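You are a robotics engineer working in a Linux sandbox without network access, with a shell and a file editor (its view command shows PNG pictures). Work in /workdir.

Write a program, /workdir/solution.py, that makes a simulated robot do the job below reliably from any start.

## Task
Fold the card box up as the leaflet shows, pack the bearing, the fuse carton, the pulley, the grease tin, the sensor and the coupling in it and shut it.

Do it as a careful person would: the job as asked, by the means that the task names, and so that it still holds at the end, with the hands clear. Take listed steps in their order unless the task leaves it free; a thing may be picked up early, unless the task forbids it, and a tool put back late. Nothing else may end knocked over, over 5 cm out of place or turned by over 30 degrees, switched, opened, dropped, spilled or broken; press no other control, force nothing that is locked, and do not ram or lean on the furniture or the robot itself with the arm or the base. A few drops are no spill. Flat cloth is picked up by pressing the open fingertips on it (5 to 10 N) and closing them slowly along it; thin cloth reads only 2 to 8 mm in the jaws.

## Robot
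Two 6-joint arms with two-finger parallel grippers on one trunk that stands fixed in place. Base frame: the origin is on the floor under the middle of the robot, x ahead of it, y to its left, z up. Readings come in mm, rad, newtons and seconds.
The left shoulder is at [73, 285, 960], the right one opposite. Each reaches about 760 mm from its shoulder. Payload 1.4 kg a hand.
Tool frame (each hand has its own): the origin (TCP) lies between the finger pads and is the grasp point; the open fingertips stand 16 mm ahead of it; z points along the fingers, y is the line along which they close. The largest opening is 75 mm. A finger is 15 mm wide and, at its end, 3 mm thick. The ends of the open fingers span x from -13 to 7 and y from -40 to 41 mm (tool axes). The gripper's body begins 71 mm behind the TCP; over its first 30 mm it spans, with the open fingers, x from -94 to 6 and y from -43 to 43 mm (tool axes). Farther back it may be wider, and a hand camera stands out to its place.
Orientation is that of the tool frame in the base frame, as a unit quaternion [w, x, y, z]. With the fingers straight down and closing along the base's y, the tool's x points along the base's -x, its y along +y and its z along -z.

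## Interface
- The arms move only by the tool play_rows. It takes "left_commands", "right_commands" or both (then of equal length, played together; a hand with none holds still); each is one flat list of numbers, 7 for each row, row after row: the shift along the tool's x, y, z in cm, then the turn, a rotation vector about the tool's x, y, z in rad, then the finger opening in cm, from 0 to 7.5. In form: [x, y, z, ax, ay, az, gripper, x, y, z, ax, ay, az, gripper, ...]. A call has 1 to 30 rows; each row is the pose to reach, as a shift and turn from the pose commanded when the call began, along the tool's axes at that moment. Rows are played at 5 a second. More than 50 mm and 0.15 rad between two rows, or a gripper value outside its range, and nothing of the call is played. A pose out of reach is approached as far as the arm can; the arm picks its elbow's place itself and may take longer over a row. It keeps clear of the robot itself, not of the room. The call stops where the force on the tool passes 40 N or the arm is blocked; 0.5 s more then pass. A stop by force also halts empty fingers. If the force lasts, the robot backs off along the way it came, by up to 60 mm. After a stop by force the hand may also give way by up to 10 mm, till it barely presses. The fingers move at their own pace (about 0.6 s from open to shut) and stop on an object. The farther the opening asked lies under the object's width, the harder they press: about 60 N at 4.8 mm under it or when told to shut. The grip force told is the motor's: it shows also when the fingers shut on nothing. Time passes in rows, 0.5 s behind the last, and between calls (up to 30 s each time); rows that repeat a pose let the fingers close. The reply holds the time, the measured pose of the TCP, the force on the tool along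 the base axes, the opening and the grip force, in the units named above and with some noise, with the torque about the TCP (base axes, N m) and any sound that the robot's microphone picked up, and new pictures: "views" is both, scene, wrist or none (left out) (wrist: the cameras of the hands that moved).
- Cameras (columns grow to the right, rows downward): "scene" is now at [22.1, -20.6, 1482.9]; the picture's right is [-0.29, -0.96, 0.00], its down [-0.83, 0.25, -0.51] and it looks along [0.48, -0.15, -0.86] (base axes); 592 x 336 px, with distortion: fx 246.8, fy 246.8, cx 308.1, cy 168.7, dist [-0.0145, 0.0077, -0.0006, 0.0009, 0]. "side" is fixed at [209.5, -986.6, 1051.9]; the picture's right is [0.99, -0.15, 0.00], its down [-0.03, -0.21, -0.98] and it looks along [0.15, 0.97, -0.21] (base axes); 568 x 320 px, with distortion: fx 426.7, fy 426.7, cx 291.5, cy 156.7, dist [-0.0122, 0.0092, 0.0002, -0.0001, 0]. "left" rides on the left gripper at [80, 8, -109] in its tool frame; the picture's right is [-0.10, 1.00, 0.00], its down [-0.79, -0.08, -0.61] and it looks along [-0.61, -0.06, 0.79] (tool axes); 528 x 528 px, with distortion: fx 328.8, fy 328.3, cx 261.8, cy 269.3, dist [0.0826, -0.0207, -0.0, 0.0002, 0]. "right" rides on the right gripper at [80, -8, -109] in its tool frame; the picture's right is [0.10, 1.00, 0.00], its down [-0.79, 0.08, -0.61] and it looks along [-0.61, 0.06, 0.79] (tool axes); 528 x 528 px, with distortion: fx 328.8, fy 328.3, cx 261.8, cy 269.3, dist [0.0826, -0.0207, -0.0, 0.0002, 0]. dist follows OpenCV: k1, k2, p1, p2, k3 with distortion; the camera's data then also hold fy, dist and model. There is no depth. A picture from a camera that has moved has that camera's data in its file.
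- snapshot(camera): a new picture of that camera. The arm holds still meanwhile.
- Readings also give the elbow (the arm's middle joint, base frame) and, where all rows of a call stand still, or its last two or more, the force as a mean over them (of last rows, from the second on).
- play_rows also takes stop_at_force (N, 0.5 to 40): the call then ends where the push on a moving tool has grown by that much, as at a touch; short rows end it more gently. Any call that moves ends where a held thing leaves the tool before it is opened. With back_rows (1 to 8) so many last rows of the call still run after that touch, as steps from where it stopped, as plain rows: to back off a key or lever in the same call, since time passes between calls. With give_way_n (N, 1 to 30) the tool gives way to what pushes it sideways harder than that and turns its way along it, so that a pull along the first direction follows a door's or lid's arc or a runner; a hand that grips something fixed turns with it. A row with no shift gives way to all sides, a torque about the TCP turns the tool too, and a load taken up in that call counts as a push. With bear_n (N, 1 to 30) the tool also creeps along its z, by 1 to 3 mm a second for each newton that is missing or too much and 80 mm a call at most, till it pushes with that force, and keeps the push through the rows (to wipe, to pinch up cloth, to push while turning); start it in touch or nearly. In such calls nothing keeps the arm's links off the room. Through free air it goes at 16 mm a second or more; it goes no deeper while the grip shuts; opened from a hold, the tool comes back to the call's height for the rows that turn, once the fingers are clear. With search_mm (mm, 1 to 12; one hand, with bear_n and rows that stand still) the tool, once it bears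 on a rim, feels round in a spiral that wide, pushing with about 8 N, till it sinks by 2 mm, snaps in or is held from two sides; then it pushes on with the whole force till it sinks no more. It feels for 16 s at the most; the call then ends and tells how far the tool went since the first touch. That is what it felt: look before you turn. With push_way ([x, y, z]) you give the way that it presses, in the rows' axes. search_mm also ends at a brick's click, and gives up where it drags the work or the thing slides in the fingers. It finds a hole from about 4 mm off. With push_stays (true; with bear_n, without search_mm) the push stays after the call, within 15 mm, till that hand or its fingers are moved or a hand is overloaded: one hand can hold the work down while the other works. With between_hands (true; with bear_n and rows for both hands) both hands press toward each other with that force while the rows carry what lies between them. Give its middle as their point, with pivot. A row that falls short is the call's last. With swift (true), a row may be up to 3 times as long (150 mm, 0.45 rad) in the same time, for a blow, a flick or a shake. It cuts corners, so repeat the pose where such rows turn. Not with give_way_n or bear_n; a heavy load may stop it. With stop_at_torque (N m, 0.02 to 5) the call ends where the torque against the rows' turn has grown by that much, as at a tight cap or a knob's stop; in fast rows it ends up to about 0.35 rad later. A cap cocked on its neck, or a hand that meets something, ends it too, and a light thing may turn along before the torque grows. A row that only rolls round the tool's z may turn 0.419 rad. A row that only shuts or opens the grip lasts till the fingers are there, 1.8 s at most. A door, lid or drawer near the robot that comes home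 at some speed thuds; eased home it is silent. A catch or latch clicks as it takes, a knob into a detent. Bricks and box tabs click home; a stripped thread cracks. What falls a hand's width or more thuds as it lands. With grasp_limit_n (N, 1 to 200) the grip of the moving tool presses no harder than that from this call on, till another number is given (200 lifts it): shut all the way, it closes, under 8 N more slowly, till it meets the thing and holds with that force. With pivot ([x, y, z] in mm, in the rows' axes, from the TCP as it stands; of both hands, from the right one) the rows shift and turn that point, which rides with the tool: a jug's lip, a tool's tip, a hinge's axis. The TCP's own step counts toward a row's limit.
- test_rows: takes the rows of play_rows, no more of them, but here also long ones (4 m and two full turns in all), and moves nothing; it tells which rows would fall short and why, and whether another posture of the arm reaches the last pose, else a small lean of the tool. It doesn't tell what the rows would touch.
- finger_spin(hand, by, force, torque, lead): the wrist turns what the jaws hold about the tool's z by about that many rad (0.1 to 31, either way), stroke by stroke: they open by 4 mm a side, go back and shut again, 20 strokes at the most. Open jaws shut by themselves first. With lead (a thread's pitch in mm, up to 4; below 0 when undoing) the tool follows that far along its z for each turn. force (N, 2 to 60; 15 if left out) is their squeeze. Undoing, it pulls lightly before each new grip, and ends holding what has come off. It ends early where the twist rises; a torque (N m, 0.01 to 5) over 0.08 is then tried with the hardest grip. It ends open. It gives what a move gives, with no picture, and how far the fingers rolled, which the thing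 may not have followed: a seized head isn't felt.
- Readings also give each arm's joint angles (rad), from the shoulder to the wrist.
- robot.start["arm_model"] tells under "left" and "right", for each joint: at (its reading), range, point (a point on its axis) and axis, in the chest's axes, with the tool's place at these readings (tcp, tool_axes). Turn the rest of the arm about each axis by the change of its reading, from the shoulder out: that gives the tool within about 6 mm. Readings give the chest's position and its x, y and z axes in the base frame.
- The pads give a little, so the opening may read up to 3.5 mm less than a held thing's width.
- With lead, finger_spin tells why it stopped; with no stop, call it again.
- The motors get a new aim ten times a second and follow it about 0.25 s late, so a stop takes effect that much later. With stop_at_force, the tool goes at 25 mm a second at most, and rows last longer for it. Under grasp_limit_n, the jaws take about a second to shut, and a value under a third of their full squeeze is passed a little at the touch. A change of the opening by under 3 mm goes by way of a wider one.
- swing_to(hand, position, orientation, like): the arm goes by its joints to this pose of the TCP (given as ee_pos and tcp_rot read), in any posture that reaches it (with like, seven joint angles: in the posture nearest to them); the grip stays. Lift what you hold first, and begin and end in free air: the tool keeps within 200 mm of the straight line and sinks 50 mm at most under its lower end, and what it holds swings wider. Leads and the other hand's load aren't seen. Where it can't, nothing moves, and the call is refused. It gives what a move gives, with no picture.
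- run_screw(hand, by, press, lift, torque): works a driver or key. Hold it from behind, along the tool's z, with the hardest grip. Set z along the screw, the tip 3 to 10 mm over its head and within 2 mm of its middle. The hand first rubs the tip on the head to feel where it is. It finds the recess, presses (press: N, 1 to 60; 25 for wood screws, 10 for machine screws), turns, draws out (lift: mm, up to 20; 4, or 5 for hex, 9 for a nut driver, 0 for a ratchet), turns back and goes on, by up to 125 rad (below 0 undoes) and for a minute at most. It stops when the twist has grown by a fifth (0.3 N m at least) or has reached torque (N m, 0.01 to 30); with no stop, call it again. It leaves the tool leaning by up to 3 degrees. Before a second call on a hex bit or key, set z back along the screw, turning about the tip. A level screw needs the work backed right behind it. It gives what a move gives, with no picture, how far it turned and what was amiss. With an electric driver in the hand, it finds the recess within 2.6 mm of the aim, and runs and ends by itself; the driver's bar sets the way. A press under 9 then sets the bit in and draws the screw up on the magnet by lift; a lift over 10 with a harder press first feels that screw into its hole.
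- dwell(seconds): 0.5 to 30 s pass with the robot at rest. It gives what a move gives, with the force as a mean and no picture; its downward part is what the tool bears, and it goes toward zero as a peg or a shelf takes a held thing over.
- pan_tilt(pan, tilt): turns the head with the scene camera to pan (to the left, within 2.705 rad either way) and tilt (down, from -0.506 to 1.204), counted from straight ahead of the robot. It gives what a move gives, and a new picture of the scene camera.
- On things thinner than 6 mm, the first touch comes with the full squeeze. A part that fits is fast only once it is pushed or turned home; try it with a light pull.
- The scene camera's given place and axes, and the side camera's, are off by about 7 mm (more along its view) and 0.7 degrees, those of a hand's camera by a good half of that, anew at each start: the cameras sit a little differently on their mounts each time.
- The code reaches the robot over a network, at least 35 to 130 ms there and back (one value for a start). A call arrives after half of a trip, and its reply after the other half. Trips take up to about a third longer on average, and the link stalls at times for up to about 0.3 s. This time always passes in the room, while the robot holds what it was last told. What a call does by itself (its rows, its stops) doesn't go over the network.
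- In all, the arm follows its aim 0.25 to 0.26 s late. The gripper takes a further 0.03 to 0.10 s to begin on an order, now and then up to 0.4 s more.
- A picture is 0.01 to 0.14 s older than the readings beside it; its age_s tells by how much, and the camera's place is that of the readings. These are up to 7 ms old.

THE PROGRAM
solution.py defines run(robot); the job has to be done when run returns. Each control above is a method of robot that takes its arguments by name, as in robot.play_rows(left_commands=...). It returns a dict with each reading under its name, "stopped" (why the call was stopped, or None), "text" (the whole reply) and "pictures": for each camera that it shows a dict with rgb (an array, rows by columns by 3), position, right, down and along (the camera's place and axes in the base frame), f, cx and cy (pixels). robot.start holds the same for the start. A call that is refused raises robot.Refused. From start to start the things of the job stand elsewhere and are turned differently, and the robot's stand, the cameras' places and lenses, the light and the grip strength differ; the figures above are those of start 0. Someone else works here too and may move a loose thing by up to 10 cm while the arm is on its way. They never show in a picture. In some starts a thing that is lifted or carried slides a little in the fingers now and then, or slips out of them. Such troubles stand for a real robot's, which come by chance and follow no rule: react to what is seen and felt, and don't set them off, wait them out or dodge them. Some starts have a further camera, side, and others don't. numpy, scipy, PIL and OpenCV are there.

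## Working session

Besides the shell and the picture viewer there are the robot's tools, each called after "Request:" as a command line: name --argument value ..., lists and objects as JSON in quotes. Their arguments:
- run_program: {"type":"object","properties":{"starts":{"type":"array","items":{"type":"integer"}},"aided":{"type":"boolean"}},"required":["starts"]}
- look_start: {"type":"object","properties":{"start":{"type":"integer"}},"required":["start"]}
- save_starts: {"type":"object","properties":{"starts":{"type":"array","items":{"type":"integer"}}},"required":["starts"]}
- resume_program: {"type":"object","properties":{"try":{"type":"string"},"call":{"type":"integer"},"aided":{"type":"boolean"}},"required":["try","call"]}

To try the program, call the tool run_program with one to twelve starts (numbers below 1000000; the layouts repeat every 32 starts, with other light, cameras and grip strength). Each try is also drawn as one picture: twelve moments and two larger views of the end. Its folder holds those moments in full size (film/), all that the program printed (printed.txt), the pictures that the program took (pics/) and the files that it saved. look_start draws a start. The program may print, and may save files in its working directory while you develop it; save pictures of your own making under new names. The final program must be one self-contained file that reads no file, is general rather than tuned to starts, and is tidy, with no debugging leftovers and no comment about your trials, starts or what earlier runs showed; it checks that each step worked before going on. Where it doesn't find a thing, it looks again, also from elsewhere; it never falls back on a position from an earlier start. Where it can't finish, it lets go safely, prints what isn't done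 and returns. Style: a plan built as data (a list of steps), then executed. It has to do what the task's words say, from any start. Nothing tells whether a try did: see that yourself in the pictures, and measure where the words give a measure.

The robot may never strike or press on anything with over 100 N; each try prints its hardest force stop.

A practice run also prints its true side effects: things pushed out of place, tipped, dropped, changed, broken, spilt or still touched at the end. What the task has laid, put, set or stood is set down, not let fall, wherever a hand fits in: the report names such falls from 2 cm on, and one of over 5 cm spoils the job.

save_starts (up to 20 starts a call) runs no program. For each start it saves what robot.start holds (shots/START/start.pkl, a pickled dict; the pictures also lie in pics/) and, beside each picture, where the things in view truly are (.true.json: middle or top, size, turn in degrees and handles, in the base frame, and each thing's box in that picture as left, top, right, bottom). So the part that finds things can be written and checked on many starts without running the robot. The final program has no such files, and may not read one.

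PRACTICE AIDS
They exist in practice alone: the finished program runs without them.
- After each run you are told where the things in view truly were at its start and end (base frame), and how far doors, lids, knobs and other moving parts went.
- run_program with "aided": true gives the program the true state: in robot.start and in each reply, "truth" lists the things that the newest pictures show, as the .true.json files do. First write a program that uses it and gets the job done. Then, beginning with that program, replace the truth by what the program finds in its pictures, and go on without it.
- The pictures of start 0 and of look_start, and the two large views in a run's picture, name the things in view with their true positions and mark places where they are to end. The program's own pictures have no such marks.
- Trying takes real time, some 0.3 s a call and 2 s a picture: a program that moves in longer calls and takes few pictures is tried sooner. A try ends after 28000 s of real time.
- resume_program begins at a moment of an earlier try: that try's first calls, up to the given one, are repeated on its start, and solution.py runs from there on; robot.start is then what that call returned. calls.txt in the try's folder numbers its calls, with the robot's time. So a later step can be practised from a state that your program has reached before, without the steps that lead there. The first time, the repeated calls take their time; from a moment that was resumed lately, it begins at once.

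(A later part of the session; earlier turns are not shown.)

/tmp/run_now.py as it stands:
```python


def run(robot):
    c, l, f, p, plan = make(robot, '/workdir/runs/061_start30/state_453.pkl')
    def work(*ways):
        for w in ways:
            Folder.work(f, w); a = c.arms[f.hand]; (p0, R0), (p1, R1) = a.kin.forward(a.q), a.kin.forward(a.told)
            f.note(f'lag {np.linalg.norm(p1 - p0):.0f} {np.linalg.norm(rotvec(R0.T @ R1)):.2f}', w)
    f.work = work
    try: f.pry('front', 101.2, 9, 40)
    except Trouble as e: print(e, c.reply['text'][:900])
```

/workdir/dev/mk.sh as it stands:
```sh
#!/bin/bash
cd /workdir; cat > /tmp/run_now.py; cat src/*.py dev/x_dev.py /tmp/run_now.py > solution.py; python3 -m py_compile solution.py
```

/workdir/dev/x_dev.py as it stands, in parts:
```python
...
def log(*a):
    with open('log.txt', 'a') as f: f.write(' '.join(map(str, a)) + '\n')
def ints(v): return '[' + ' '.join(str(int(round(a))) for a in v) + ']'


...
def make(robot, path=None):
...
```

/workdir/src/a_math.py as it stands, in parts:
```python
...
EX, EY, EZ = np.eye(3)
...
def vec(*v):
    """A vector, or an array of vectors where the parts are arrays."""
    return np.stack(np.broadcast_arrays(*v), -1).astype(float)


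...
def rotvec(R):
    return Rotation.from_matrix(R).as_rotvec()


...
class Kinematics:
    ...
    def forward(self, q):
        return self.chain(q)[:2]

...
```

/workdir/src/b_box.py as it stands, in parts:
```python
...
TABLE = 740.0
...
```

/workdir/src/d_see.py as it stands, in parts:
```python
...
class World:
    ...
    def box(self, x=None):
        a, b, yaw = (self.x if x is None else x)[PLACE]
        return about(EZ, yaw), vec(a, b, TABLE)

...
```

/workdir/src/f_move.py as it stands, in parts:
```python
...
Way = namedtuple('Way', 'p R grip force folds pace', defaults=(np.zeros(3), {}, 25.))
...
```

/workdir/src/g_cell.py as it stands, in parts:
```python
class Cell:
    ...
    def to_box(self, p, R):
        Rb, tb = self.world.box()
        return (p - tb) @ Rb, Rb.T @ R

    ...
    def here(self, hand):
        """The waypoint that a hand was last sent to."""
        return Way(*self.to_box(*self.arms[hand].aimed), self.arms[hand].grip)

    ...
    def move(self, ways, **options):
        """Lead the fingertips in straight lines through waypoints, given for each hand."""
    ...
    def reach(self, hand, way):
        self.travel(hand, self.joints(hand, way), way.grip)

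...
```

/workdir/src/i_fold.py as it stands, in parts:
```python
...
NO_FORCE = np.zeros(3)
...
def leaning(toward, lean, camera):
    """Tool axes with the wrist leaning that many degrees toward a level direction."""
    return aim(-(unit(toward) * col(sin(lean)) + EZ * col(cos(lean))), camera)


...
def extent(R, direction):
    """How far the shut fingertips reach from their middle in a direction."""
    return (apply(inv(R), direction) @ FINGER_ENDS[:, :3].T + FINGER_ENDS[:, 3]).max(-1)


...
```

```bash
cd /workdir; cat src/h_look.py
```

```text
# ---------------------------------------------------------------------------------------------
# Looking
# ---------------------------------------------------------------------------------------------
CAMERA = vec(80, 0, -109)   # a hand camera's place, tool frame
GAZE = 12.7                 # degrees from the fingers to the middle of the part of its picture that the hand leaves free


class Moved(Trouble):
    """Something is not where it was seen last."""


class Lookout:
    def __init__(self, cell):
        self.cell, self.world = cell, cell.world
        self.tray = None

    def picture(self, camera):
        """A picture taken with the camera at rest."""
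        arm = self.cell.arms.get(camera)
        for _ in range(3):
            before = arm and arm.q
            data = self.cell.call('snapshot', camera=camera)['pictures'][camera]
            if not arm or arm.lag(before, arm.q - before) < 1:
                break
            self.cell.wait(.5)
        return Picture(camera, data, self.cell.arms)

    def viewpoints(self, hand, targets):
        """Places from which a hand's camera looks at one of some points (box frame): joint angles, camera place and tool axes."""
        cell, arm = self.cell, self.cell.arms[hand]
        which, azimuth, slope, roll = grid(range(len(targets)), range(0, 360, 30), (8, 28, 48), range(0, 360, 30))
        ray = -vec(cos(azimuth) * sin(slope), sin(azimuth) * sin(slope), cos(slope))
        R, eye = aim(ray, rz(roll) @ EX) @ ry(GAZE), np.array(targets)[which.astype(int)] - 275 * ray
        q, margin = arm.joints(*cell.to_base(eye + R @ (TIP - CAMERA), R))
        good = self.world.random.permutation(np.flatnonzero(margin > .15))[:130]
        balls = arm.body(q[good], 75)
        good = good[np.min([cell.room(balls), cell.card_room(balls), gap(balls, cell.arms[OTHER[hand]].body()) - 15], 0) > 35]
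        return q[good], eye[good], R[good]

    def insight(self, eye, R):
        """How the edges that a hand's camera would see shift with the box's place and folds."""
        angles = self.world.angles()
        edges = contours(eye, angles)
        x, y, z = ((edges.p - eye) @ R @ ry(-GAZE)).T
        gain = edges.across * col((abs(x) < .3 * z) * (abs(y) < .65 * z) * 200 / np.maximum(z, 200) / (1 + edges.on_card))
        return np.c_[gain[:, :2], np.cross(edges.p, gain)[:, 2], fold_slopes(edges, gain, angles)]

    def go_and_look(self, hand, choices):
        """A picture from the first of some joint angles that the hand can get to."""
        for q in choices[:4]:
            try:
                self.cell.travel(hand, q, 75.)
                return [self.picture(hand)]
            except NoWay:
                continue
        return []

    def inspect(self, hand, folds):
        """A picture from where a hand's camera tells most about the box's place and some folds."""
        angles, state = self.world.angles(), slice(PLACE.start, ANGLE.stop)
        targets = [vec(0, 0, 25), *(on_panel(fold, angles, *np.mean(PANELS[fold][3], 0)) for fold in folds[:2])]
        q, eye, R = self.viewpoints(hand, targets)
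        known, wanted = np.linalg.inv(self.world.P[state, state]), [0, 1, 2, *(3 + FOLDS.index(fold) for fold in 2 * list(folds))]
        doubts = [np.log(np.diag(np.linalg.inv(known + J.T @ J / 4))[wanted]).sum() for J in map(self.insight, eye[:50], R)]
        return self.go_and_look(hand, q[np.argsort(doubts + np.abs(q[:50] - self.cell.arms[hand].goal).max(1) / 2)])

    def find_box(self, pic):
        """Fit the box to a picture of the head camera, searching the table for it if need be."""
        world, x, P = self.world, self.world.x.copy(), self.world.P.copy()
        best = (*world.fit(pic), world.x, world.P)
        if best[0] < 60 or best[1] < .72:
            world.x, world.P = x, P
            world.locate(pic, np.arange(-180, 180, 4.))
            world.locate(pic, world.pose[2] + np.arange(-6, 7, 2.))
            world.forget(PLACE, [10, 10, .05])
            best = max(best, (*world.fit(pic), world.x, world.P), key=lambda fit: fit[0] * (fit[1] - .4))
        count, share, world.x, world.P = best
        return count >= 60 and share > .55

    def overview(self):
        """A picture of the head camera, with the arms out of the way, to which the box has been fitted."""
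        for _ in range(3):
            self.cell.park(*HANDS)
            scene = self.picture('scene')
            if self.find_box(scene):
                return scene
            self.cell.wait(3)
        raise Trouble('the box is not to be seen on the table')

    def set_down(self, point):
        """The point of the box's base, the tray or the table that lies under a point."""
        foot = vec(*point[:2], TABLE)
        if (abs(self.cell.to_box(foot, rz(0))[0][:2]) < (90, 76)).all():
            return foot + CARD * EZ
        return foot + TRAY_FLOOR * EZ * (not self.tray or (abs((foot - self.tray.foot) @ rz(self.tray.yaw))[:2] < TRAY_SIZE / 2).all())

    def record(self, name, seen):
        """Note a part as packed if it is inside the box's walls, and else as lying about."""
        cell, foot = self.cell, self.cell.to_box(seen.foot, rz(0))[0]
        cell.lying.pop(name, None)
        cell.packed.pop(name, None)
        if (abs(foot[:2]) < (78, 62)).all():
            cell.packed[name] = Sighting(seen.score, foot, seen.yaw - self.world.pose[2])
        else:
            cell.lying[name] = seen

    def spot(self, pic, name, near, reach):
        """A sighting of a part within reach of a place, or None."""
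        seen = find_part(self.world, pic, name, near, reach)
        if seen.score > .25 and reach > 30:
            seen = find_part(self.world, pic, name, self.set_down(seen.foot), 15)
        return seen if seen.score > .45 else None

    def sight(self, hand, name, last):
        """Where a hand that hovers over a part sees it."""
        pic = self.picture(hand)
        seen = self.spot(pic, name, last.foot, 25) or self.spot(pic, name, last.foot, 130)
        if not seen:
            raise Moved(f'the {name} is not where it should be')
        return seen

    def search(self, name):
        """Look over the table with the hands for a part that the head does not see."""
        cell = self.cell
        for place in [cell.world.box()[1], *(vec(x, y, TABLE) for y in (-150, -350, 50, 250, -520) for x in (480, 280))]:
            hand = HANDS[int(place[1] < 150)]
            q, _, R = self.viewpoints(hand, [cell.to_box(place, rz(0))[0]])
            for pic in self.go_and_look(hand, q[np.argsort(R[:, 2, 2])]):
                cell.park(hand)
                if seen := self.spot(pic, name, self.set_down(place), 190):
                    self.record(name, seen)
                    if name in cell.packed:
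                        raise Moved(f'the {name} lies in the box')
                    return
        raise Trouble(f'the {name} is not to be found')

    def take_stock(self, scene):
        """Find the parts outside the box, and the tray."""
        cell = self.cell
        for name in PARTS:
            if name not in cell.packed:
                last = cell.lying.pop(name, None)
                seen = last and self.spot(scene, name, last.foot, 15) or self.spot(scene, name, vec(450, -100, TABLE + TRAY_FLOOR), 520)
                if seen:
                    self.record(name, seen)
        if self.tray or cell.lying:
            tray = find_tray(self.world, scene, self.tray.foot if self.tray else np.median([seen.foot for seen in cell.lying.values()], 0))
            if tray.score > .5 or not self.tray:
                self.tray = tray
            cell.blocks['tray'] = prism(self.tray.foot + rim(*TRAY_SIZE) @ rz(self.tray.yaw).T, 2, TABLE + TRAY_RIM, self.tray.yaw)

    def get_bearings(self):
        """Find everything on the table, before anything is touched."""
        cell, world = self.cell, self.world
        cell.park(*HANDS)
        cell.call('pan_tilt', pan=0., tilt=1.05)
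        world.pose = 400, 100, -90
        scene = self.overview()
        self.take_stock(scene)
        known = [cell.to_base(EDGE_POINT, rz(0))[0]] + ([self.tray.foot + rim(*TRAY_SIZE) @ rz(self.tray.yaw).T] if self.tray else [])
        drawings = find_leaflet(world, scene, known)
        if len(drawings):
            cell.blocks['leaflet'] = prism(drawings, 30, TABLE + 275)

    def calibrate(self, count=9):
        """Learn each arm's true geometry from its views of the flat blank, in postures that differ as much as they can."""
        cell, world = self.cell, self.world
        for hand in HANDS:
            q, eye, R = map(np.concatenate, zip(*(self.viewpoints(hand, [vec(x, y, 0) for x in (-90, 90)]) for y in (-110, 20, 190))))
            q = q[[np.abs(self.insight(*view)[:, :2]).sum() > 45 for view in zip(eye, R)]]
            stops = [q[np.abs(q - np.median(q, 0)).sum(1).argmin()]]
            while len(stops) < count:
                stops.append(q[cdist(q * [2, 2, 2, 1.5, 1.5, 1], np.array(stops) * [2, 2, 2, 1.5, 1.5, 1]).min(1).argmax()])
            pictures = []
            while stops:
                stops.sort(key=lambda stop: np.abs(stop - cell.arms[hand].goal).max())
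                pictures += self.go_and_look(hand, [stops.pop(0)])
            cell.park(hand)
            world.fit_fingers(pictures)
            for pic in pictures:
                self.learn(pic)
        world.fit(self.picture('scene'))
        world.forget(RIG, np.full(RIG.stop, 1e-6))

    def learn(self, pic):
        """Fit a picture; if it does not fit, try again as though the box had been moved, or else leave it out."""
        world, x, P = self.world, self.world.x.copy(), self.world.P.copy()
        for shift in (0, 45):
            if shift:
                world.forget(PLACE, [shift, shift, .15])
            count, share = world.fit(pic)
            if count > 25 and share > .8:
                return True
            world.x, world.P = x.copy(), P.copy()
        return False

    def survey(self, folds=()):
        """Measure the box's place and folds from the head and from both hands; some folds may have changed by much."""
        world = self.world
        doubt = lambda shift: world.doubt(shift, 2.5, **dict.fromkeys(folds, 7))
        doubt(10)
        before, pictures = world.pose, [self.overview()]
        self.take_stock(pictures[0])
        if not folds and (abs(world.pose - before) < 4).all() and not world.misfits(pictures):
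            return
        for fold in folds[:2]:
            world.scan(pictures, fold)
        doubt(4)
        for hand in HANDS:
            pictures += self.inspect(hand, folds)
            self.cell.park(hand)
            world.fit(pictures[-1])
        for suspects in (folds, ()):
            folds = [fold for fold in FOLDS if fold in (*suspects, *world.misfits(pictures))]
            for fold in folds:
                world.scan(pictures, fold)
            if folds:
                doubt(3)
                for pic in pictures[::-1]:
                    world.fit(pic)
        if not world.locked and all(abs(world.angles()[fold] - ROLLED[fold]) < 13 for fold in ('front', 'top', 'inner')):
            world.assume(**ROLLED)
            world.locked = list(ROLLED)

    def glance(self, hand):
        """Check from a hand that hovers over the box that it is still in its place, and measure that place anew."""
        world, before = self.world, self.world.pose
        for camera in (hand, 'scene'):
            x = world.x.copy()
            world.doubt(3, 1.5)
            count, share = world.fit(self.picture(camera))
            if count > 20 and share > .7 and (abs(world.pose - before) < (10, 10, 4)).all():
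                return
            world.x = x
        if count > 20:
            raise Moved('the box is not where it was')
```

```bash
cd /workdir; ls runs/065_start1 | head -20; ls runs/066_start30 | head; cat runs/066_start30/log.txt | cut -c1-220 | tail -40; ls /tmp/*.py | tail -30
```

```text
calls.txt
film
film.png
log.txt
p004_scene.pkl
p006_left.pkl
p008_left.pkl
p010_left.pkl
p012_left.pkl
p014_left.pkl
p016_left.pkl
p019_right.pkl
p021_right.pkl
p023_right.pkl
p025_right.pkl
p027_right.pkl
p029_right.pkl
p031_scene.pkl
p033_scene.pkl
p037_left.pkl
calls.txt
film
film.png
log.txt
p457_right.pkl
p462_left.pkl
pics
printed.txt
solution.py
  station [430 94 -106]1.5 1 1.3s
> 453 left p [0 -164 33] z [0 14 -99] x [100 0 0] hold [0 0 4] [-29 -12 -95] [33 -94 2] -20
   settle right [4 23 1 22 11 0] [4 13 8 -9 -6 9] [ -7.4  -5.9 -13.5] [-2.1 -1.  -7.9]
   glance 457 right [ 3.5  1.7 -0.3]
   settle left [1 2 10 -5 -21 0] [4 13 8 -9 -9 9] [-5.1 -1.6 -1.6] [-1.8  0.3 -1.2]
   glance 462 left [-2.3 -2.6  0.3]
  463 lag 4 0.02 at [-3 -160 12] err [-3 2 1] felt [2 1 -3] w 47.8 hold [1 -1 -5] side_r:81 ear_br:86 ear_fr:81 side_l:80 box [431 92 741 -106 0]
  464 lag 5 0.02 at [-2 -159 5] err [-2 3 2] felt [2 1 -4] w 47.8 hold [1 -1 -5] side_r:81 ear_br:86 ear_fr:81 side_l:80 box [431 92 741 -106 0]
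  465 lag 9 0.03 at [-3 -159 5] err [-3 3 1] felt [1 1 -5] w 47.5 hold [1 -1 -5] side_r:81 ear_br:86 ear_fr:81 side_l:80 box [431 92 741 -106 0]
  466 lag 17 0.06 at [-2 -159 5] err [-2 3 1] felt [1 0 -7] w 47.5 hold [1 -1 -5] side_r:81 ear_br:86 ear_fr:81 side_l:80 box [431 92 741 -106 0]
  466 table at [-2 -159 5] err [-2 3 1] felt [1 0 -7] w 47.5 hold [1 -1 -5] side_r:81 ear_br:86 ear_fr:81 side_l:80 box [431 92 741 -106 0]
  467 lag 13 0.03 at [-5 -156 4] err [-5 -2 -1] felt [1 2 -4] w 47.8 hold [0 -2 -5] side_r:81 ear_br:86 ear_fr:81 ear_fl:83 box [431 92 741 -106 0]
  468 lag 77 0.26 at [-6 -153 5] err [-6 1 -1] felt [1 9 -5] w 48.5 hold [0 -4 -5] side_r:81 ear_br:86 ear_fr:81 ear_fl:83 box [431 92 741 -106 0]
  469 lag 77 0.26 at [-6 -153 5] err [-6 1 -1] felt [1 9 -6] w 48.5 hold [0 -4 -6] side_r:81 ear_br:86 ear_fr:81 ear_fl:83 box [431 92 741 -106 0]
  470 lag 86 0.29 at [-6 -153 5] err [-6 1 -1] felt [2 9 -3] w 48.5 hold [0 -4 -6] side_r:81 ear_br:86 ear_fr:81 ear_fl:83 box [431 92 741 -106 0]
  471 lag 93 0.31 at [-6 -153 5] err [-6 1 -1] felt [2 9 -1] w 48.5 hold [0 -4 -6] side_r:81 ear_br:86 ear_fr:81 ear_fl:83 box [432 92 741 -106 0]
   lag left [93 -36 47] 111 0.38 [-17 -38 -72 -258 40 38] [-1 0 0] 1
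   lag right [-63 -51 -71] 108 0.33 [23 117 44 170 50 -43] [-3 -3 1] 1
   !! 472 ['stopped in row 1 (left hand): the arm was blocked (hand on something outside); the commanded pose is now the measured one']
/tmp/ed.py
/tmp/lay.py
/tmp/patch.py
/tmp/q.py
/tmp/r.py
/tmp/r2.py
/tmp/run.py
/tmp/run_now.py
/tmp/run_prev.py
/tmp/s.py
/tmp/s2.py
/tmp/sol_keep.py
/tmp/t.py
```

```bash
cd /workdir; awk '/^def run\(robot\)/{p=1} p' runs/065_start1/solution.py; grep -n "^def \|^class " runs/065_start1/solution.py | tail -8; awk '/^def job/{p=1} p' runs/065_start1/solution.py | sed -n 18,70p
```

```text
def run(robot):
    c, l, f, p, plan = make(robot)
    l.get_bearings(); l.calibrate(6); l.survey()
    radius = 49.2
    V = {'A45': (lambda a: 45 - a * .5, 9, 24.), 'B7r': (lambda a: 7 - a, 8, 48.), 'C6': (lambda a: 6, 7, 60.), 'D45s': (lambda a: 45, 6.5, 24.), 'E7r11': (lambda a: 7 - a, 12, 48.), 'F20s': (lambda a: 20, 7, 30.)}
    for fold in ('side_r', 'side_l'):
        edge = Edge(fold, c.world.angles(), radius, (0,), 16); out = edge.crease.out
        def way(angle, beyond, height, force, v, pace=8.):
            tip = edge.crease.at(angle, radius, edge.place) + beyond * out
            tip[:, 2] = np.maximum(tip[:, 2] + height - CARD / 2, 0) + 5 * abs(sin(edge.tilt))
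            return edge.pad(tip, V[v][0](angle), V[v][2], force, {fold: angle}, pace)
        def ang(): return [t['now'] for t in c.truth if SHORT.get(t['name']) == fold][:1]
        def say(what):
            P, R = c.at(f.hand); y = R[:, 1] * np.sign(R[:, 1] @ out)
            return f"{what} {np.round(P + y * c.arms[f.hand].grip / 2, 1)} F{ints(felt(c, f.hand))} {ang()}"
        def presses(hand):
            cost, w, t = f.presses(20, hand); return cost + abs(w.p[:, 1]) / 30, w, t
        try:
            f.begin(Stroke(edge.cost, [way(0, 10, 30, NO_FORCE, 'B7r')] + [w for v in V for w in (way(0, 8, 0, -5 * EZ, v), way(16, 0, 0, -V[v][1] * out, v))], [*carried_by(fold), 'base'], presses))
        except Trouble as e:
            log(fold, e); continue
        order = list(V) * 2; final = list(V)[int(abs(c.world.pose[0]) + (fold == 'side_l')) % 2]
        for k, v in enumerate(order + [final] * 2 + ['E7r11', 'A45']):
            end = 16 if k < len(order) else 44; H = V[v][1]; s = f'{c.calls} {fold} {v} {end}: '
            try:
                down = [way(0, 8, 7, NO_FORCE, v, 12), way(0, 8, 0, NO_FORCE, v, 2.3), way(0, 8, 0, -2 * EZ, v), way(0, 8, 0, -5 * EZ, v)]
                f.work(way(0, 10, 30, NO_FORCE, v, 20), *down); f.feel_table(down[-1]); s += say('T')
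                f.work(*[way(0, 0, 0, -weight * EZ - push * out, v, 4) for weight, push in ((5, 2), (5, H + 2), (5, H + 2), (3, H))]); s += say(' E')
                if abs(c.at(f.hand)[0][0]) > 100:
                    f.work(*[way(a, 0, 0, np.interp(a, (0, 9), (.3, 2)) * EZ - H * out, v) for a in (0, 1.5, 4, 7, 10, 13, *range(16, end + 1, 4))]); s += say(' L')
                a = ang(); log('R', s)
                if a and a[0] > 3: f.work(way(a[0] * .6, 0, 0, -3 * out, v), way(0, 3, 2, NO_FORCE, v), way(0, 12, 5, NO_FORCE, v))
                else: f.work(*(way(0, beyond, 42, NO_FORCE, v, 20) for beyond in (-35, 15)))
                if a and a[0] > 24: break
            except Trouble as e: log('R', s, e); f.work(way(0, 10, 30, NO_FORCE, v, 20))
        f.work(way(0, 15, 60, NO_FORCE, v, 20)); f.let_go(); l.survey([fold])
2285:class Dev(Cell):
2308:class DevLookout(Lookout):
2330:def felt(c, hand):
2335:class DevFolder(Folder):
2352:class DevPacker(Packer):
2357:def make(robot, path=None):
2377:def job(robot, path=None, upto=None):
2393:def run(robot):
    c, l, f, p, plan = make(robot)
    l.get_bearings(); l.calibrate(6); l.survey()
    radius = 49.2
    V = {'A45': (lambda a: 45 - a * .5, 9, 24.), 'B7r': (lambda a: 7 - a, 8, 48.), 'C6': (lambda a: 6, 7, 60.), 'D45s': (lambda a: 45, 6.5, 24.), 'E7r11': (lambda a: 7 - a, 12, 48.), 'F20s': (lambda a: 20, 7, 30.)}
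    for fold in ('side_r', 'side_l'):
        edge = Edge(fold, c.world.angles(), radius, (0,), 16); out = edge.crease.out
        def way(angle, beyond, height, force, v, pace=8.):
            tip = edge.crease.at(angle, radius, edge.place) + beyond * out
            tip[:, 2] = np.maximum(tip[:, 2] + height - CARD / 2, 0) + 5 * abs(sin(edge.tilt))
            return edge.pad(tip, V[v][0](angle), V[v][2], force, {fold: angle}, pace)
        def ang(): return [t['now'] for t in c.truth if SHORT.get(t['name']) == fold][:1]
        def say(what):
            P, R = c.at(f.hand); y = R[:, 1] * np.sign(R[:, 1] @ out)
            return f"{what} {np.round(P + y * c.arms[f.hand].grip / 2, 1)} F{ints(felt(c, f.hand))} {ang()}"
        def presses(hand):
            cost, w, t = f.presses(20, hand); return cost + abs(w.p[:, 1]) / 30, w, t
        try:
            f.begin(Stroke(edge.cost, [way(0, 10, 30, NO_FORCE, 'B7r')] + [w for v in V for w in (way(0, 8, 0, -5 * EZ, v), way(16, 0, 0, -V[v][1] * out, v))], [*carried_by(fold), 'base'], presses))
        except Trouble as e:
            log(fold, e); continue
        order = list(V) * 2; final = list(V)[int(abs(c.world.pose[0]) + (fold == 'side_l')) % 2]
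        for k, v in enumerate(order + [final] * 2 + ['E7r11', 'A45']):
            end = 16 if k < len(order) else 44; H = V[v][1]; s = f'{c.calls} {fold} {v} {end}: '
            try:
                down = [way(0, 8, 7, NO_FORCE, v, 12), way(0, 8, 0, NO_FORCE, v, 2.3), way(0, 8, 0, -2 * EZ, v), way(0, 8, 0, -5 * EZ, v)]
                f.work(way(0, 10, 30, NO_FORCE, v, 20), *down); f.feel_table(down[-1]); s += say('T')
                f.work(*[way(0, 0, 0, -weight * EZ - push * out, v, 4) for weight, push in ((5, 2), (5, H + 2), (5, H + 2), (3, H))]); s += say(' E')
                if abs(c.at(f.hand)[0][0]) > 100:
                    f.work(*[way(a, 0, 0, np.interp(a, (0, 9), (.3, 2)) * EZ - H * out, v) for a in (0, 1.5, 4, 7, 10, 13, *range(16, end + 1, 4))]); s += say(' L')
                a = ang(); log('R', s)
                if a and a[0] > 3: f.work(way(a[0] * .6, 0, 0, -3 * out, v), way(0, 3, 2, NO_FORCE, v), way(0, 12, 5, NO_FORCE, v))
                else: f.work(*(way(0, beyond, 42, NO_FORCE, v, 20) for beyond in (-35, 15)))
                if a and a[0] > 24: break
            except Trouble as e: log('R', s, e); f.work(way(0, 10, 30, NO_FORCE, v, 20))
        f.work(way(0, 15, 60, NO_FORCE, v, 20)); f.let_go(); l.survey([fold])
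```

```bash
cd /workdir; grep -rh "blocked" runs/*/log.txt runs/*/printed.txt 2>/dev/null | cut -c1-170 | sed 's/.*stopped/stopped/' | sort | uniq -c | sort -rn | head -20; grep -rh -B3 "blocked" runs/06[2-6]*/log.txt | grep "lag\|blocked" | cut -c1-140
```

```text
      8 stopped in row 13 (left hand): the arm was blocked (hand on something outside); the commanded pose is now the measured one']
      8 stopped in row 13 (left hand): the arm was blocked (hand on something outside); the commanded pose is now the measured one
      6 stopped in row 7 (right hand): the arm was blocked (hand on something outside); the commanded pose is now the measured one']
      3 stopped in row 1 (right hand): the arm was blocked (hand on something outside); the commanded pose is now the measured one']
      3 stopped in row 1 (right hand): the arm was blocked (hand on something outside); the commanded pose is now the measured one
      2 stopped in row 7 (right hand): the arm was blocked (hand on something 
      1 stopped in row 8 (right hand): the arm was blocked (hand on something outside); the commanded pose is now the measured one']
      1 stopped in row 8 (right hand): the arm was blocked (hand on something outside); the commanded pose is now the measured one
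      1 stopped in row 7 (right hand): the arm was blocked (hand on something outside); the commanded pose is now the measured one
      1 stopped in row 7 (right hand): the arm was blocked (hand on something outs
      1 stopped in row 7 (right hand): the arm was blocked (hand on something ou
      1 stopped in row 7 (right hand): the arm was blocked (hand on something
      1 stopped in row 2 (right hand): the arm was blocked; the commanded pose is now the measured one']
      1 stopped in row 2 (right hand): the arm was blocked; the commanded pose is now the measured one
      1 stopped in row 11 (right hand): the arm was blocked; the commanded pose is now the measured one']
      1 stopped in row 10 (right hand): the arm was blocked (hand on something outside); the commanded pose is now the measured one']
      1 stopped in row 10 (right hand): the arm was blocked (hand on something outside); the commanded pose is now the measured one
      1 stopped in row 1 (left hand): the arm was blocked (hand on something outside); the commanded pose is now the measured one']
      1 stopped in row 1 (left hand): the arm was blocked (hand on something outside); the commanded pose is now the measured one time_s: 1148.7
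   !! 52 ['stopped in row 7 (right hand): the arm was blocked (hand on something outside); the commanded pose is now the measured one']
R 49 side_r C6 16: T [148.4  -3.7  -1. ] F[0 0 -5] [1.1] E [137.5  -4.1   1. ] F[-7 1 -4] [1.0] stopped in row 7 (right hand): the arm was b
   !! 56 ['stopped in row 7 (right hand): the arm was blocked (hand on something outside); the commanded pose is now the measured one']
R 53 side_r D45s 16: T [141.9   1.3  -0.1] F[6 -3 -1] [0.0] E [139.3   2.4   1.9] F[-4 -1 -1] [-0.0] stopped in row 7 (right hand): the arm 
   !! 64 ['stopped in row 7 (right hand): the arm was blocked (hand on something outside); the commanded pose is now the measured one']
R 61 side_r F20s 16: T [144.8  -4.2   0.4] F[1 0 -4] [13.2] E [133.6  -8.4   2.7] F[-5 1 -3] [13.3] stopped in row 7 (right hand): the arm w
   !! 68 ['stopped in row 7 (right hand): the arm was blocked (hand on something outside); the commanded pose is now the measured one']
R 65 side_r A45 16: T [142.2  -0.4   0. ] F[7 -4 1] [20.2] E [113.9 -14.7  14.8] F[1 -1 2] [30.4] stopped in row 7 (right hand): the arm was
   !! 86 ['stopped in row 7 (right hand): the arm was blocked (hand on something outside); the commanded pose is now the measured one']
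R 83 side_r F20s 16: T [145.7  -2.9   0.4] F[0 0 -6] [11.7] E [119.2  -5.5   8.9] F[-4 0 -2] [22.3] stopped in row 7 (right hand): the arm w
   !! 173 ['stopped in row 7 (right hand): the arm was blocked (hand on something outside); the commanded pose is now the measured one']
  471 lag 93 0.31 at [-6 -153 5] err [-6 1 -1] felt [2 9 -1] w 48.5 hold [0 -4 -6] side_r:81 ear_br:86 ear_fr:81 ear_fl:83 box [432 92 741 -
   lag left [93 -36 47] 111 0.38 [-17 -38 -72 -258 40 38] [-1 0 0] 1
   lag right [-63 -51 -71] 108 0.33 [23 117 44 170 50 -43] [-3 -3 1] 1
   !! 472 ['stopped in row 1 (left hand): the arm was blocked (hand on something outside); the commanded pose is now the measured one']
```

```bash
cd /workdir; cat > /tmp/r.py <<'EOF'


def run(robot):
    c, l, f, p, plan = make(robot, '/workdir/runs/061_start30/state_453.pkl')
    a = c.arms['left']
    def state():
        (p0, R0), (p1, R1) = a.kin.forward(a.q), a.kin.forward(a.told)
        return f'{ints(p1 - p0)} {np.linalg.norm(p1 - p0):.0f} {np.linalg.norm(rotvec(R0.T @ R1)):.2f} {ints((a.told - a.q) * 1000)} F{ints(a.force)}'
    Rb, tb = c.world.box()
    for name, x, y, toward, lean, fdir, step, rep in [
        ('upright', 330, 330, EX, 0, -EZ, 1., 1), ('upright3', 330, 330, EX, 0, -EZ, 3., 1), ('upright rep', 330, 330, EX, 0, -EZ, 3., 4), ('far', 500, 330, EX, 0, -EZ, 1., 1),
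        ('lean back', 400, 330, -EX, 30, -EZ, 1., 1), ('lean fwd', 330, 330, EX, 20, -EZ, 1., 1), ('lean side', 380, 330, EY, 30, -EZ, 1., 1),
        ('drag x', 380, 330, EX, 0, vec(.5, 0, -1), 1., 1), ('drag -x', 380, 330, EX, 0, vec(-.5, 0, -1), 1., 1), ('drag y', 380, 330, EX, 0, vec(0, .5, -1), 1., 1)]:
        R = leaning(toward, lean, EX)
        P, R = c.to_box(vec(x, y, TABLE + extent(R, -EZ)), R)
        w = Way(P, R, 0., NO_FORCE, {}, 5)
        try:
            c.reach('left', w._replace(p=P + 40 * EZ)); c.move({'left': [w, w._replace(force=-2 * EZ), w._replace(force=-4 * EZ)]})
            for F in np.arange(5, 36, step):
                last = state()
                c.move({'left': [w._replace(force=Rb.T @ fdir * F)] * rep})
            log(name, 'never', state())
        except Trouble as e:
            log(name, F, 'before', last, str(e)[:60])
        c.move({'left': [c.here('left'), c.here('left')._replace(p=c.here('left').p + 50 * EZ)]})
EOF
dev/mk.sh < /tmp/r.py
```

```text
(no output)
```

Request:
resume_program --try "061_start30" --call 453 --aided true

```text
start 30: the program crashed; ended at 1127 s after 1 calls; force stops 0; side effects: none; picture: runs/067_start30/film.png
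truly, at the start (base frame, mm): card box middle [422.0, 59.0, 741.0], turned -92.0 degrees; bearing middle [550.0, -186.0, 752.0], turned 177.0 degrees; card box inside top [424.0, 59.0, 743.0], turned -92.0 degrees; fuse carton middle [461.0, -174.0, 753.0], turned 168.0 degrees; pulley middle [539.0, -265.0, 754.0], turned 172.0 degrees; grease tin middle [450.0, -253.0, 753.0], turned -176.0 degrees; sensor middle [524.0, -344.0, 753.0], turned 175.0 degrees; coupling middle [439.0, -332.0, 755.0], turned 172.0 degrees; card box inner wall middle [265.0, 65.0, 741.0], turned to 0.0 degrees (shut 90.0, open 0.0); card box wall top middle [293.0, 64.0, 741.0], turned to -0.0 degrees (shut 90.0, open 0.0); card box front wall middle [321.0, 63.0, 741.0], turned to -0.0 degrees (shut 90.0, open 0.0); card box right front ear middle [316.0, -53.0, 741.0], turned to -0.0 degrees (shut 90.0, open 0.0); card box right side middle [418.0, -57.0, 741.0], turned to 0.0 degrees (shut 90.0, open 0.0); card box left front ear middle [323.0, 179.0, 741.0], turned to -0.0 degrees (shut 90.0, open 0.0); spares tray middle [495.0, -259.0, 746.0], turned 172.0 degrees; card box left side middle [426.0, 176.0, 741.0], turned to 0.0 degrees (shut 90.0, open 0.0)
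truly, at the end (base frame, mm): card box middle [432.0, 92.0, 742.0], turned -106.0 degrees; bearing middle [550.0, -186.0, 752.0], turned 177.0 degrees; card box inside top [433.0, 92.0, 743.0], turned -106.0 degrees; fuse carton middle [461.0, -174.0, 753.0], turned 168.0 degrees; pulley middle [539.0, -265.0, 754.0], turned 172.0 degrees; grease tin middle [450.0, -253.0, 753.0], turned -176.0 degrees; sensor middle [524.0, -344.0, 753.0], turned 175.0 degrees; coupling middle [439.0, -332.0, 755.0], turned 172.0 degrees; card box left front ear middle [376.0, 178.0, 771.0], turned to 83.3 degrees (shut 90.0, open 0.0); card box inner wall middle [281.0, 135.0, 742.0], turned to -0.0 degrees (shut 90.0, open 0.0); card box wall top middle [307.0, 127.0, 742.0], turned to 0.0 degrees (shut 90.0, open 0.0); card box front wall middle [334.0, 120.0, 742.0], turned to 0.1 degrees (shut 90.0, open 0.0); card box left side middle [458.0, 185.0, 766.0], turned to 79.5 degrees (shut 90.0, open 0.0); card box right front ear middle [339.0, 49.0, 770.0], turned to 81.1 degrees (shut 90.0, open 0.0); card box left back ear middle [523.0, 138.0, 771.0], turned to 84.8 degrees (shut 90.0, open 0.0); card box right side middle [406.0, 1.0, 766.0], turned to 81.4 degrees (shut 90.0, open 0.0)
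truly, parts that move: card box inner wall turns from 90 (shut) to 0 (open) degrees: 0 at the start, 0 to 0 on the way, -0 at the end; card box wall top turns from 90 (shut) to 0 (open) degrees: -0 at the start, -0 to -0 on the way, 0 at the end; card box front wall turns from 90 (shut) to 0 (open) degrees: -0 at the start, -0 to 0.1 on the way, 0.1 at the end; card box right front ear turns from 90 (shut) to 0 (open) degrees: -0 at the start, -0 to 81.1 on the way, 81.1 at the end; card box right side turns from 90 (shut) to 0 (open) degrees: 0 at the start, 0 to 81.4 on the way, 81.4 at the end; card box left front ear turns from 90 (shut) to 0 (open) degrees: -0 at the start, -0 to 83.3 on the way, 83.3 at the end; card box left side turns from 90 (shut) to 0 (open) degrees: 0 at the start, 0 to 79.5 on the way, 79.5 at the end; card box left back ear turns from 90 (shut) to 0 (open) degrees: 84.8 at the start, 84.8 to 84.8 on the way, 84.8 at the end
Traceback (most recent call last):
  File "solution.py", line 2412, in run
    c.reach('left', w._replace(p=P + 40 * EZ)); c.move({'left': [w, w._replace(force=-2 * EZ), w._replace(force=-4 * EZ)]})
                                                ~~~~~~^^^^^^^^^^^^^^^^^^^^^^^^^^^^^^^^^^^^^^^^^^^^^^^^^^^^^^^^^^^^^^^^^^^^^
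  File "solution.py", line 1006, in move
    raise NoWay(f'the {hand} hand cannot reach')
<run_path>.NoWay: the left hand cannot reach

During handling of the above exception, another exception occurred:

Traceback (most recent call last):
  File "solution.py", line 2418, in run
    log(name, F, 'before', last, str(e)[:60])
              ^
UnboundLocalError: cannot access local variable 'F' where it is not associated with a value
```

```bash
cd /workdir; sed -i 's/R = leaning(toward, lean, EX)/R = leaning(toward, lean, -EX); F = last = 0/' /tmp/r.py; sed -i "s/^        c.move({'left': \[c.here('left'), c.here('left')._replace(p=c.here('left').p + 50 \* EZ)\]})/        if F: c.move({'left': [c.here('left'), c.here('left')._replace(p=c.here('left').p + 50 * EZ)]})/" /tmp/r.py; dev/mk.sh < /tmp/r.py
```

```text
(no output)
```

Request:
resume_program --try "061_start30" --call 453 --aided true

```text
start 30: the program ran to its end; ended at 1376 s after 270 calls; force stops 2, the hardest at 40 N; side effects: none; picture: runs/068_start30/film.png
truly, at the start (base frame, mm): card box middle [422.0, 59.0, 741.0], turned -92.0 degrees; bearing middle [550.0, -186.0, 752.0], turned 177.0 degrees; card box inside top [424.0, 59.0, 743.0], turned -92.0 degrees; fuse carton middle [461.0, -174.0, 753.0], turned 168.0 degrees; pulley middle [539.0, -265.0, 754.0], turned 172.0 degrees; grease tin middle [450.0, -253.0, 753.0], turned -176.0 degrees; sensor middle [524.0, -344.0, 753.0], turned 175.0 degrees; coupling middle [439.0, -332.0, 755.0], turned 172.0 degrees; card box inner wall middle [265.0, 65.0, 741.0], turned to 0.0 degrees (shut 90.0, open 0.0); card box wall top middle [293.0, 64.0, 741.0], turned to -0.0 degrees (shut 90.0, open 0.0); card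 box front wall middle [321.0, 63.0, 741.0], turned to -0.0 degrees (shut 90.0, open 0.0); card box right front ear middle [316.0, -53.0, 741.0], turned to -0.0 degrees (shut 90.0, open 0.0); card box right side middle [418.0, -57.0, 741.0], turned to 0.0 degrees (shut 90.0, open 0.0); card box left front ear middle [323.0, 179.0, 741.0], turned to -0.0 degrees (shut 90.0, open 0.0); spares tray middle [495.0, -259.0, 746.0], turned 172.0 degrees; card box left side middle [426.0, 176.0, 741.0], turned to 0.0 degrees (shut 90.0, open 0.0)
truly, at the end (base frame, mm): card box middle [432.0, 92.0, 742.0], turned -106.0 degrees; bearing middle [550.0, -186.0, 752.0], turned 177.0 degrees; card box inside top [433.0, 92.0, 743.0], turned -106.0 degrees; fuse carton middle [461.0, -174.0, 753.0], turned 168.0 degrees; pulley middle [539.0, -265.0, 754.0], turned 172.0 degrees; grease tin middle [450.0, -253.0, 753.0], turned -176.0 degrees; sensor middle [524.0, -344.0, 753.0], turned 175.0 degrees; coupling middle [439.0, -332.0, 755.0], turned 172.0 degrees; card box left front ear middle [376.0, 178.0, 771.0], turned to 83.3 degrees (shut 90.0, open 0.0); card box left side middle [458.0, 185.0, 766.0], turned to 79.5 degrees (shut 90.0, open 0.0); card box wall top middle [307.0, 127.0, 742.0], turned to 0.0 degrees (shut 90.0, open 0.0); card box front wall middle [334.0, 120.0, 742.0], turned to 0.1 degrees (shut 90.0, open 0.0); card box inner wall middle [281.0, 135.0, 742.0], turned to -0.0 degrees (shut 90.0, open 0.0); card box left back ear middle [523.0, 138.0, 771.0], turned to 84.8 degrees (shut 90.0, open 0.0); card box right front ear middle [339.0, 49.0, 770.0], turned to 81.1 degrees (shut 90.0, open 0.0); card box back wall middle [529.0, 65.0, 742.0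], turned to -0.0 degrees (shut 90.0, open 0.0)
truly, parts that move: card box inner wall turns from 90 (shut) to 0 (open) degrees: 0 at the start, 0 to 0 on the way, -0 at the end; card box wall top turns from 90 (shut) to 0 (open) degrees: -0 at the start, -0 to -0 on the way, 0 at the end; card box front wall turns from 90 (shut) to 0 (open) degrees: -0 at the start, -0 to 0.1 on the way, 0.1 at the end; card box right front ear turns from 90 (shut) to 0 (open) degrees: -0 at the start, -0 to 81.1 on the way, 81.1 at the end; card box right side turns from 90 (shut) to 0 (open) degrees: 0 at the start, 0 to 81.4 on the way, 81.4 at the end; card box left front ear turns from 90 (shut) to 0 (open) degrees: -0 at the start, -0 to 83.3 on the way, 83.3 at the end; card box left side turns from 90 (shut) to 0 (open) degrees: 0 at the start, 0 to 79.5 on the way, 79.5 at the end; card box left back ear turns from 90 (shut) to 0 (open) degrees: 84.8 at the start, 84.8 to 84.8 on the way, 84.8 at the end
```

```bash
cd /workdir; cat $(ls -d runs/* | tail -1)/log.txt | grep -v "lag right\|!!" | cut -c1-200
```

```text
upright never [-4 -6 -41] 41 0.03 [5 114 45 -176 -24 5] F[-2 0 36]
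upright3 never [-3 -4 -40] 41 0.02 [5 111 46 -178 -11 6] F[0 0 36]
upright rep never [-3 -4 -40] 40 0.03 [4 111 45 -178 -12 9] F[1 0 36]
   lag left [-29 -9 -104] 108 0.07 [9 195 80 -208 -19 15] [0 0 2] 1
far 34.0 before [-31 -7 -90] 96 0.08 [7 172 72 -166 -14 13] F[-3 1 33] stopped in row 1 (left hand): the arm was blocked (hand on s
   lag left [-77 -4 -39] 87 0.29 [-1 81 43 166 15 -11] [0 -1 1] 1
lean back 16.0 before [-66 -4 -30] 72 0.24 [-5 60 39 142 4 -10] F[-9 0 37] stopped in row 1 (left hand): the force on the tool passed i
lean fwd never [71 -1 -78] 105 0.35 [5 104 30 -486 -25 6] F[3 0 38]
lean side never [12 42 -75] 86 0.30 [10 117 47 -331 224 -69] F[-2 0 37]
   lag left [136 -1 -27] 139 0.55 [9 78 -15 -609 -35 13] [-1 0 0] 1
drag x 29.0 before [117 0 -20] 118 0.47 [7 69 -14 -519 -28 10] F[-16 -1 34] stopped in row 1 (left hand): the arm was blocked (hand on s
   lag left [-167 -10 -20] 168 0.61 [-7 173 170 270 7 -6] [1 1 6] 1
drag -x 32.0 before [-152 -10 -14] 153 0.56 [-4 149 158 249 8 -4] F[11 0 35] stopped in row 1 (left hand): the arm was blocked (hand on s
   lag left [1 76 -50] 91 0.33 [-62 136 52 -272 323 -80] [-1 0 2] 1
drag y 34.0 before [-2 64 -42] 76 0.27 [-56 117 45 -225 270 -60] F[0 -16 37] stopped in row 1 (left hand): the force on the tool passed i
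```

```bash
cd /workdir; grep -h "E7r11\|B7r\| 44: " runs/065_*/log.txt runs/064*/log.txt | grep "^R" | sed 's/T \[[^]]*\] F\[[^]]*\]//' | cut -c1-170; grep -h "^>" runs/065_*/log.txt
```

```text
R 44 side_r B7r 16:  [0.0] E [137.8  -2.2   0. ] F[-7 0 -3] [-0.0] L [93.5 10.3 20.5] F[-1 0 0] [0.0]
R 57 side_r E7r11 16:  [0.0] E [136.1  -0.8   0.4] F[-11 0 -2] [0.0] L [134.2  -0.8  12.8] F[-11 0 2] [15.2]
R 70 side_r B7r 16:  [0.7] E [137.9  -1.7   0.2] F[-8 0 -4] [0.6] L [136.1  -2.   12.1] F[-7 0 3] [15.0]
R 83 side_r E7r11 16:  [1.6] E [136.2  -0.5   0.5] F[-11 0 -2] [1.6] L [133.3  -0.8  14.7] F[-11 0 2] [19.7]
R 91 side_r A45 44:  [5.9] E [135.9  -5.    2.4] F[-5 0 0] [6.8] L [105.7  -5.   39.6] F[-3 0 3] [69.9]
R 119 side_l B7r 16:  [0.0] E [-137.2    5.7    3. ] F[8 -1 -3] [0.0] L [-135.6    3.9   17.8] F[7 -1 0] [17.3]
R 131 side_l E7r11 16:  [6.6] E [-135.6    4.3    3.1] F[11 -1 -4] [6.6] L [-129.2    3.8   24.1] F[10 -2 -2] [33.1]
R 45 side_r B7r 16:  [0.0] E [135.3  -2.9   2.1] F[-7 1 -5] [-0.0] L [87.4  6.6 21.2] F[0 0 2] [-0.0]
R 56 side_r E7r11 16:  [0.0] E [133.9  -2.5   2.5] F[-11 0 -4] [-0.0] L [131.   -2.2  16.8] F[-10 0 3] [17.4]
R 68 side_r B7r 16:  [5.9] E [134.9  -2.3   2.1] F[-7 0 -4] [5.8] L [132.9  -1.9  15.6] F[-7 0 4] [21.8]
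R 80 side_r E7r11 16:  [7.3] E [132.6  -1.6   2.6] F[-11 0 -3] [7.2] L [124.1  -1.1  27. ] F[-10 1 0] [38.9]
R 45 side_r B7r 16:  [0.0] E [137.9  -3.4   1.1] F[-8 1 -5] [-0.0] L [130.9  -0.2  16.9] F[-6 0 3] [11.9]
R 57 side_r E7r11 16:  [0.5] E [135.   -4.1   3. ] F[-10 0 -2] [0.5] L [51.5 -5.3 59. ] F[-1 1 -2] [17.2]
R 69 side_r B7r 16:  [14.3] E [121.3  -4.    6.2] F[-5 0 -2] [18.4]
R 80 side_r E7r11 16:  [13.8] E [119.7  -3.3   9. ] F[-10 1 -4] [20.0]
R 87 side_r A45 44:  [24.3] E [107.6 -16.9  19.5] F[3 -2 3] [28.2]
R 114 side_l B7r 16:  [0.0] E [-136.7    1.3   -1. ] F[7 0 -4] [0.0] L [-135.9    2.3   11.4] F[7 0 0] [12.2]
R 127 side_l E7r11 16:  [0.1] E [-133.4    1.1   -1.1] F[11 0 -4] [0.1] L [-132.3    1.7   11.7] F[10 0 0] [14.0]
R 139 side_l B7r 16:  [1.0] E [-135.     0.1   -0.3] F[7 0 -4] [1.0] L [-133.9   -0.1    9.2] F[7 0 4] [12.4]
R 152 side_l E7r11 16:  [-0.0] E [-132.8   -0.6   -1. ] F[11 0 -3] [-0.0] L [-132.    -0.3    9.2] F[10 0 3] [11.6]
R 161 side_l A45 44:  [1.1] E [-134.9    2.3    1.5] F[8 -1 -2] [0.6] L [-77.3 -15.   49.7] F[1 0 -1] [6.5]
R 165 side_l A45 44:  [5.8] stopped in row 5 (left hand): the force on the tool passed its limit at 40 N (the readings are from after the stop); the commanded pose is now
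R 168 side_l E7r11 44:  [5.8] E [-132.1    0.1   -0.4] F[10 0 -4] [5.8] a pose was out of reach
> 33 right p [127 0 33] z [-12 0 -99] x [0 -100 0] hold [-54 0 3] [17 12 -98] [56 -83 0] -20
> 106 left p [-127 0 35] z [11 -34 -93] x [-4 -94 34] hold [36 0 3] [0 0 -100] [-74 -68 0] -20
> 32 right p [127 0 34] z [-12 17 -98] x [-2 -98 -17] hold [-54 0 3] [16 13 -98] [61 -79 0] -20
> 34 right p [127 0 34] z [-12 17 -98] x [2 98 17] hold [-36 0 4] [23 -18 -96] [-4 -98 17] -20
> 101 left p [-127 0 33] z [12 0 -99] x [0 -100 0] hold [54 0 5] [-38 16 -91] [87 40 -29] -16
```

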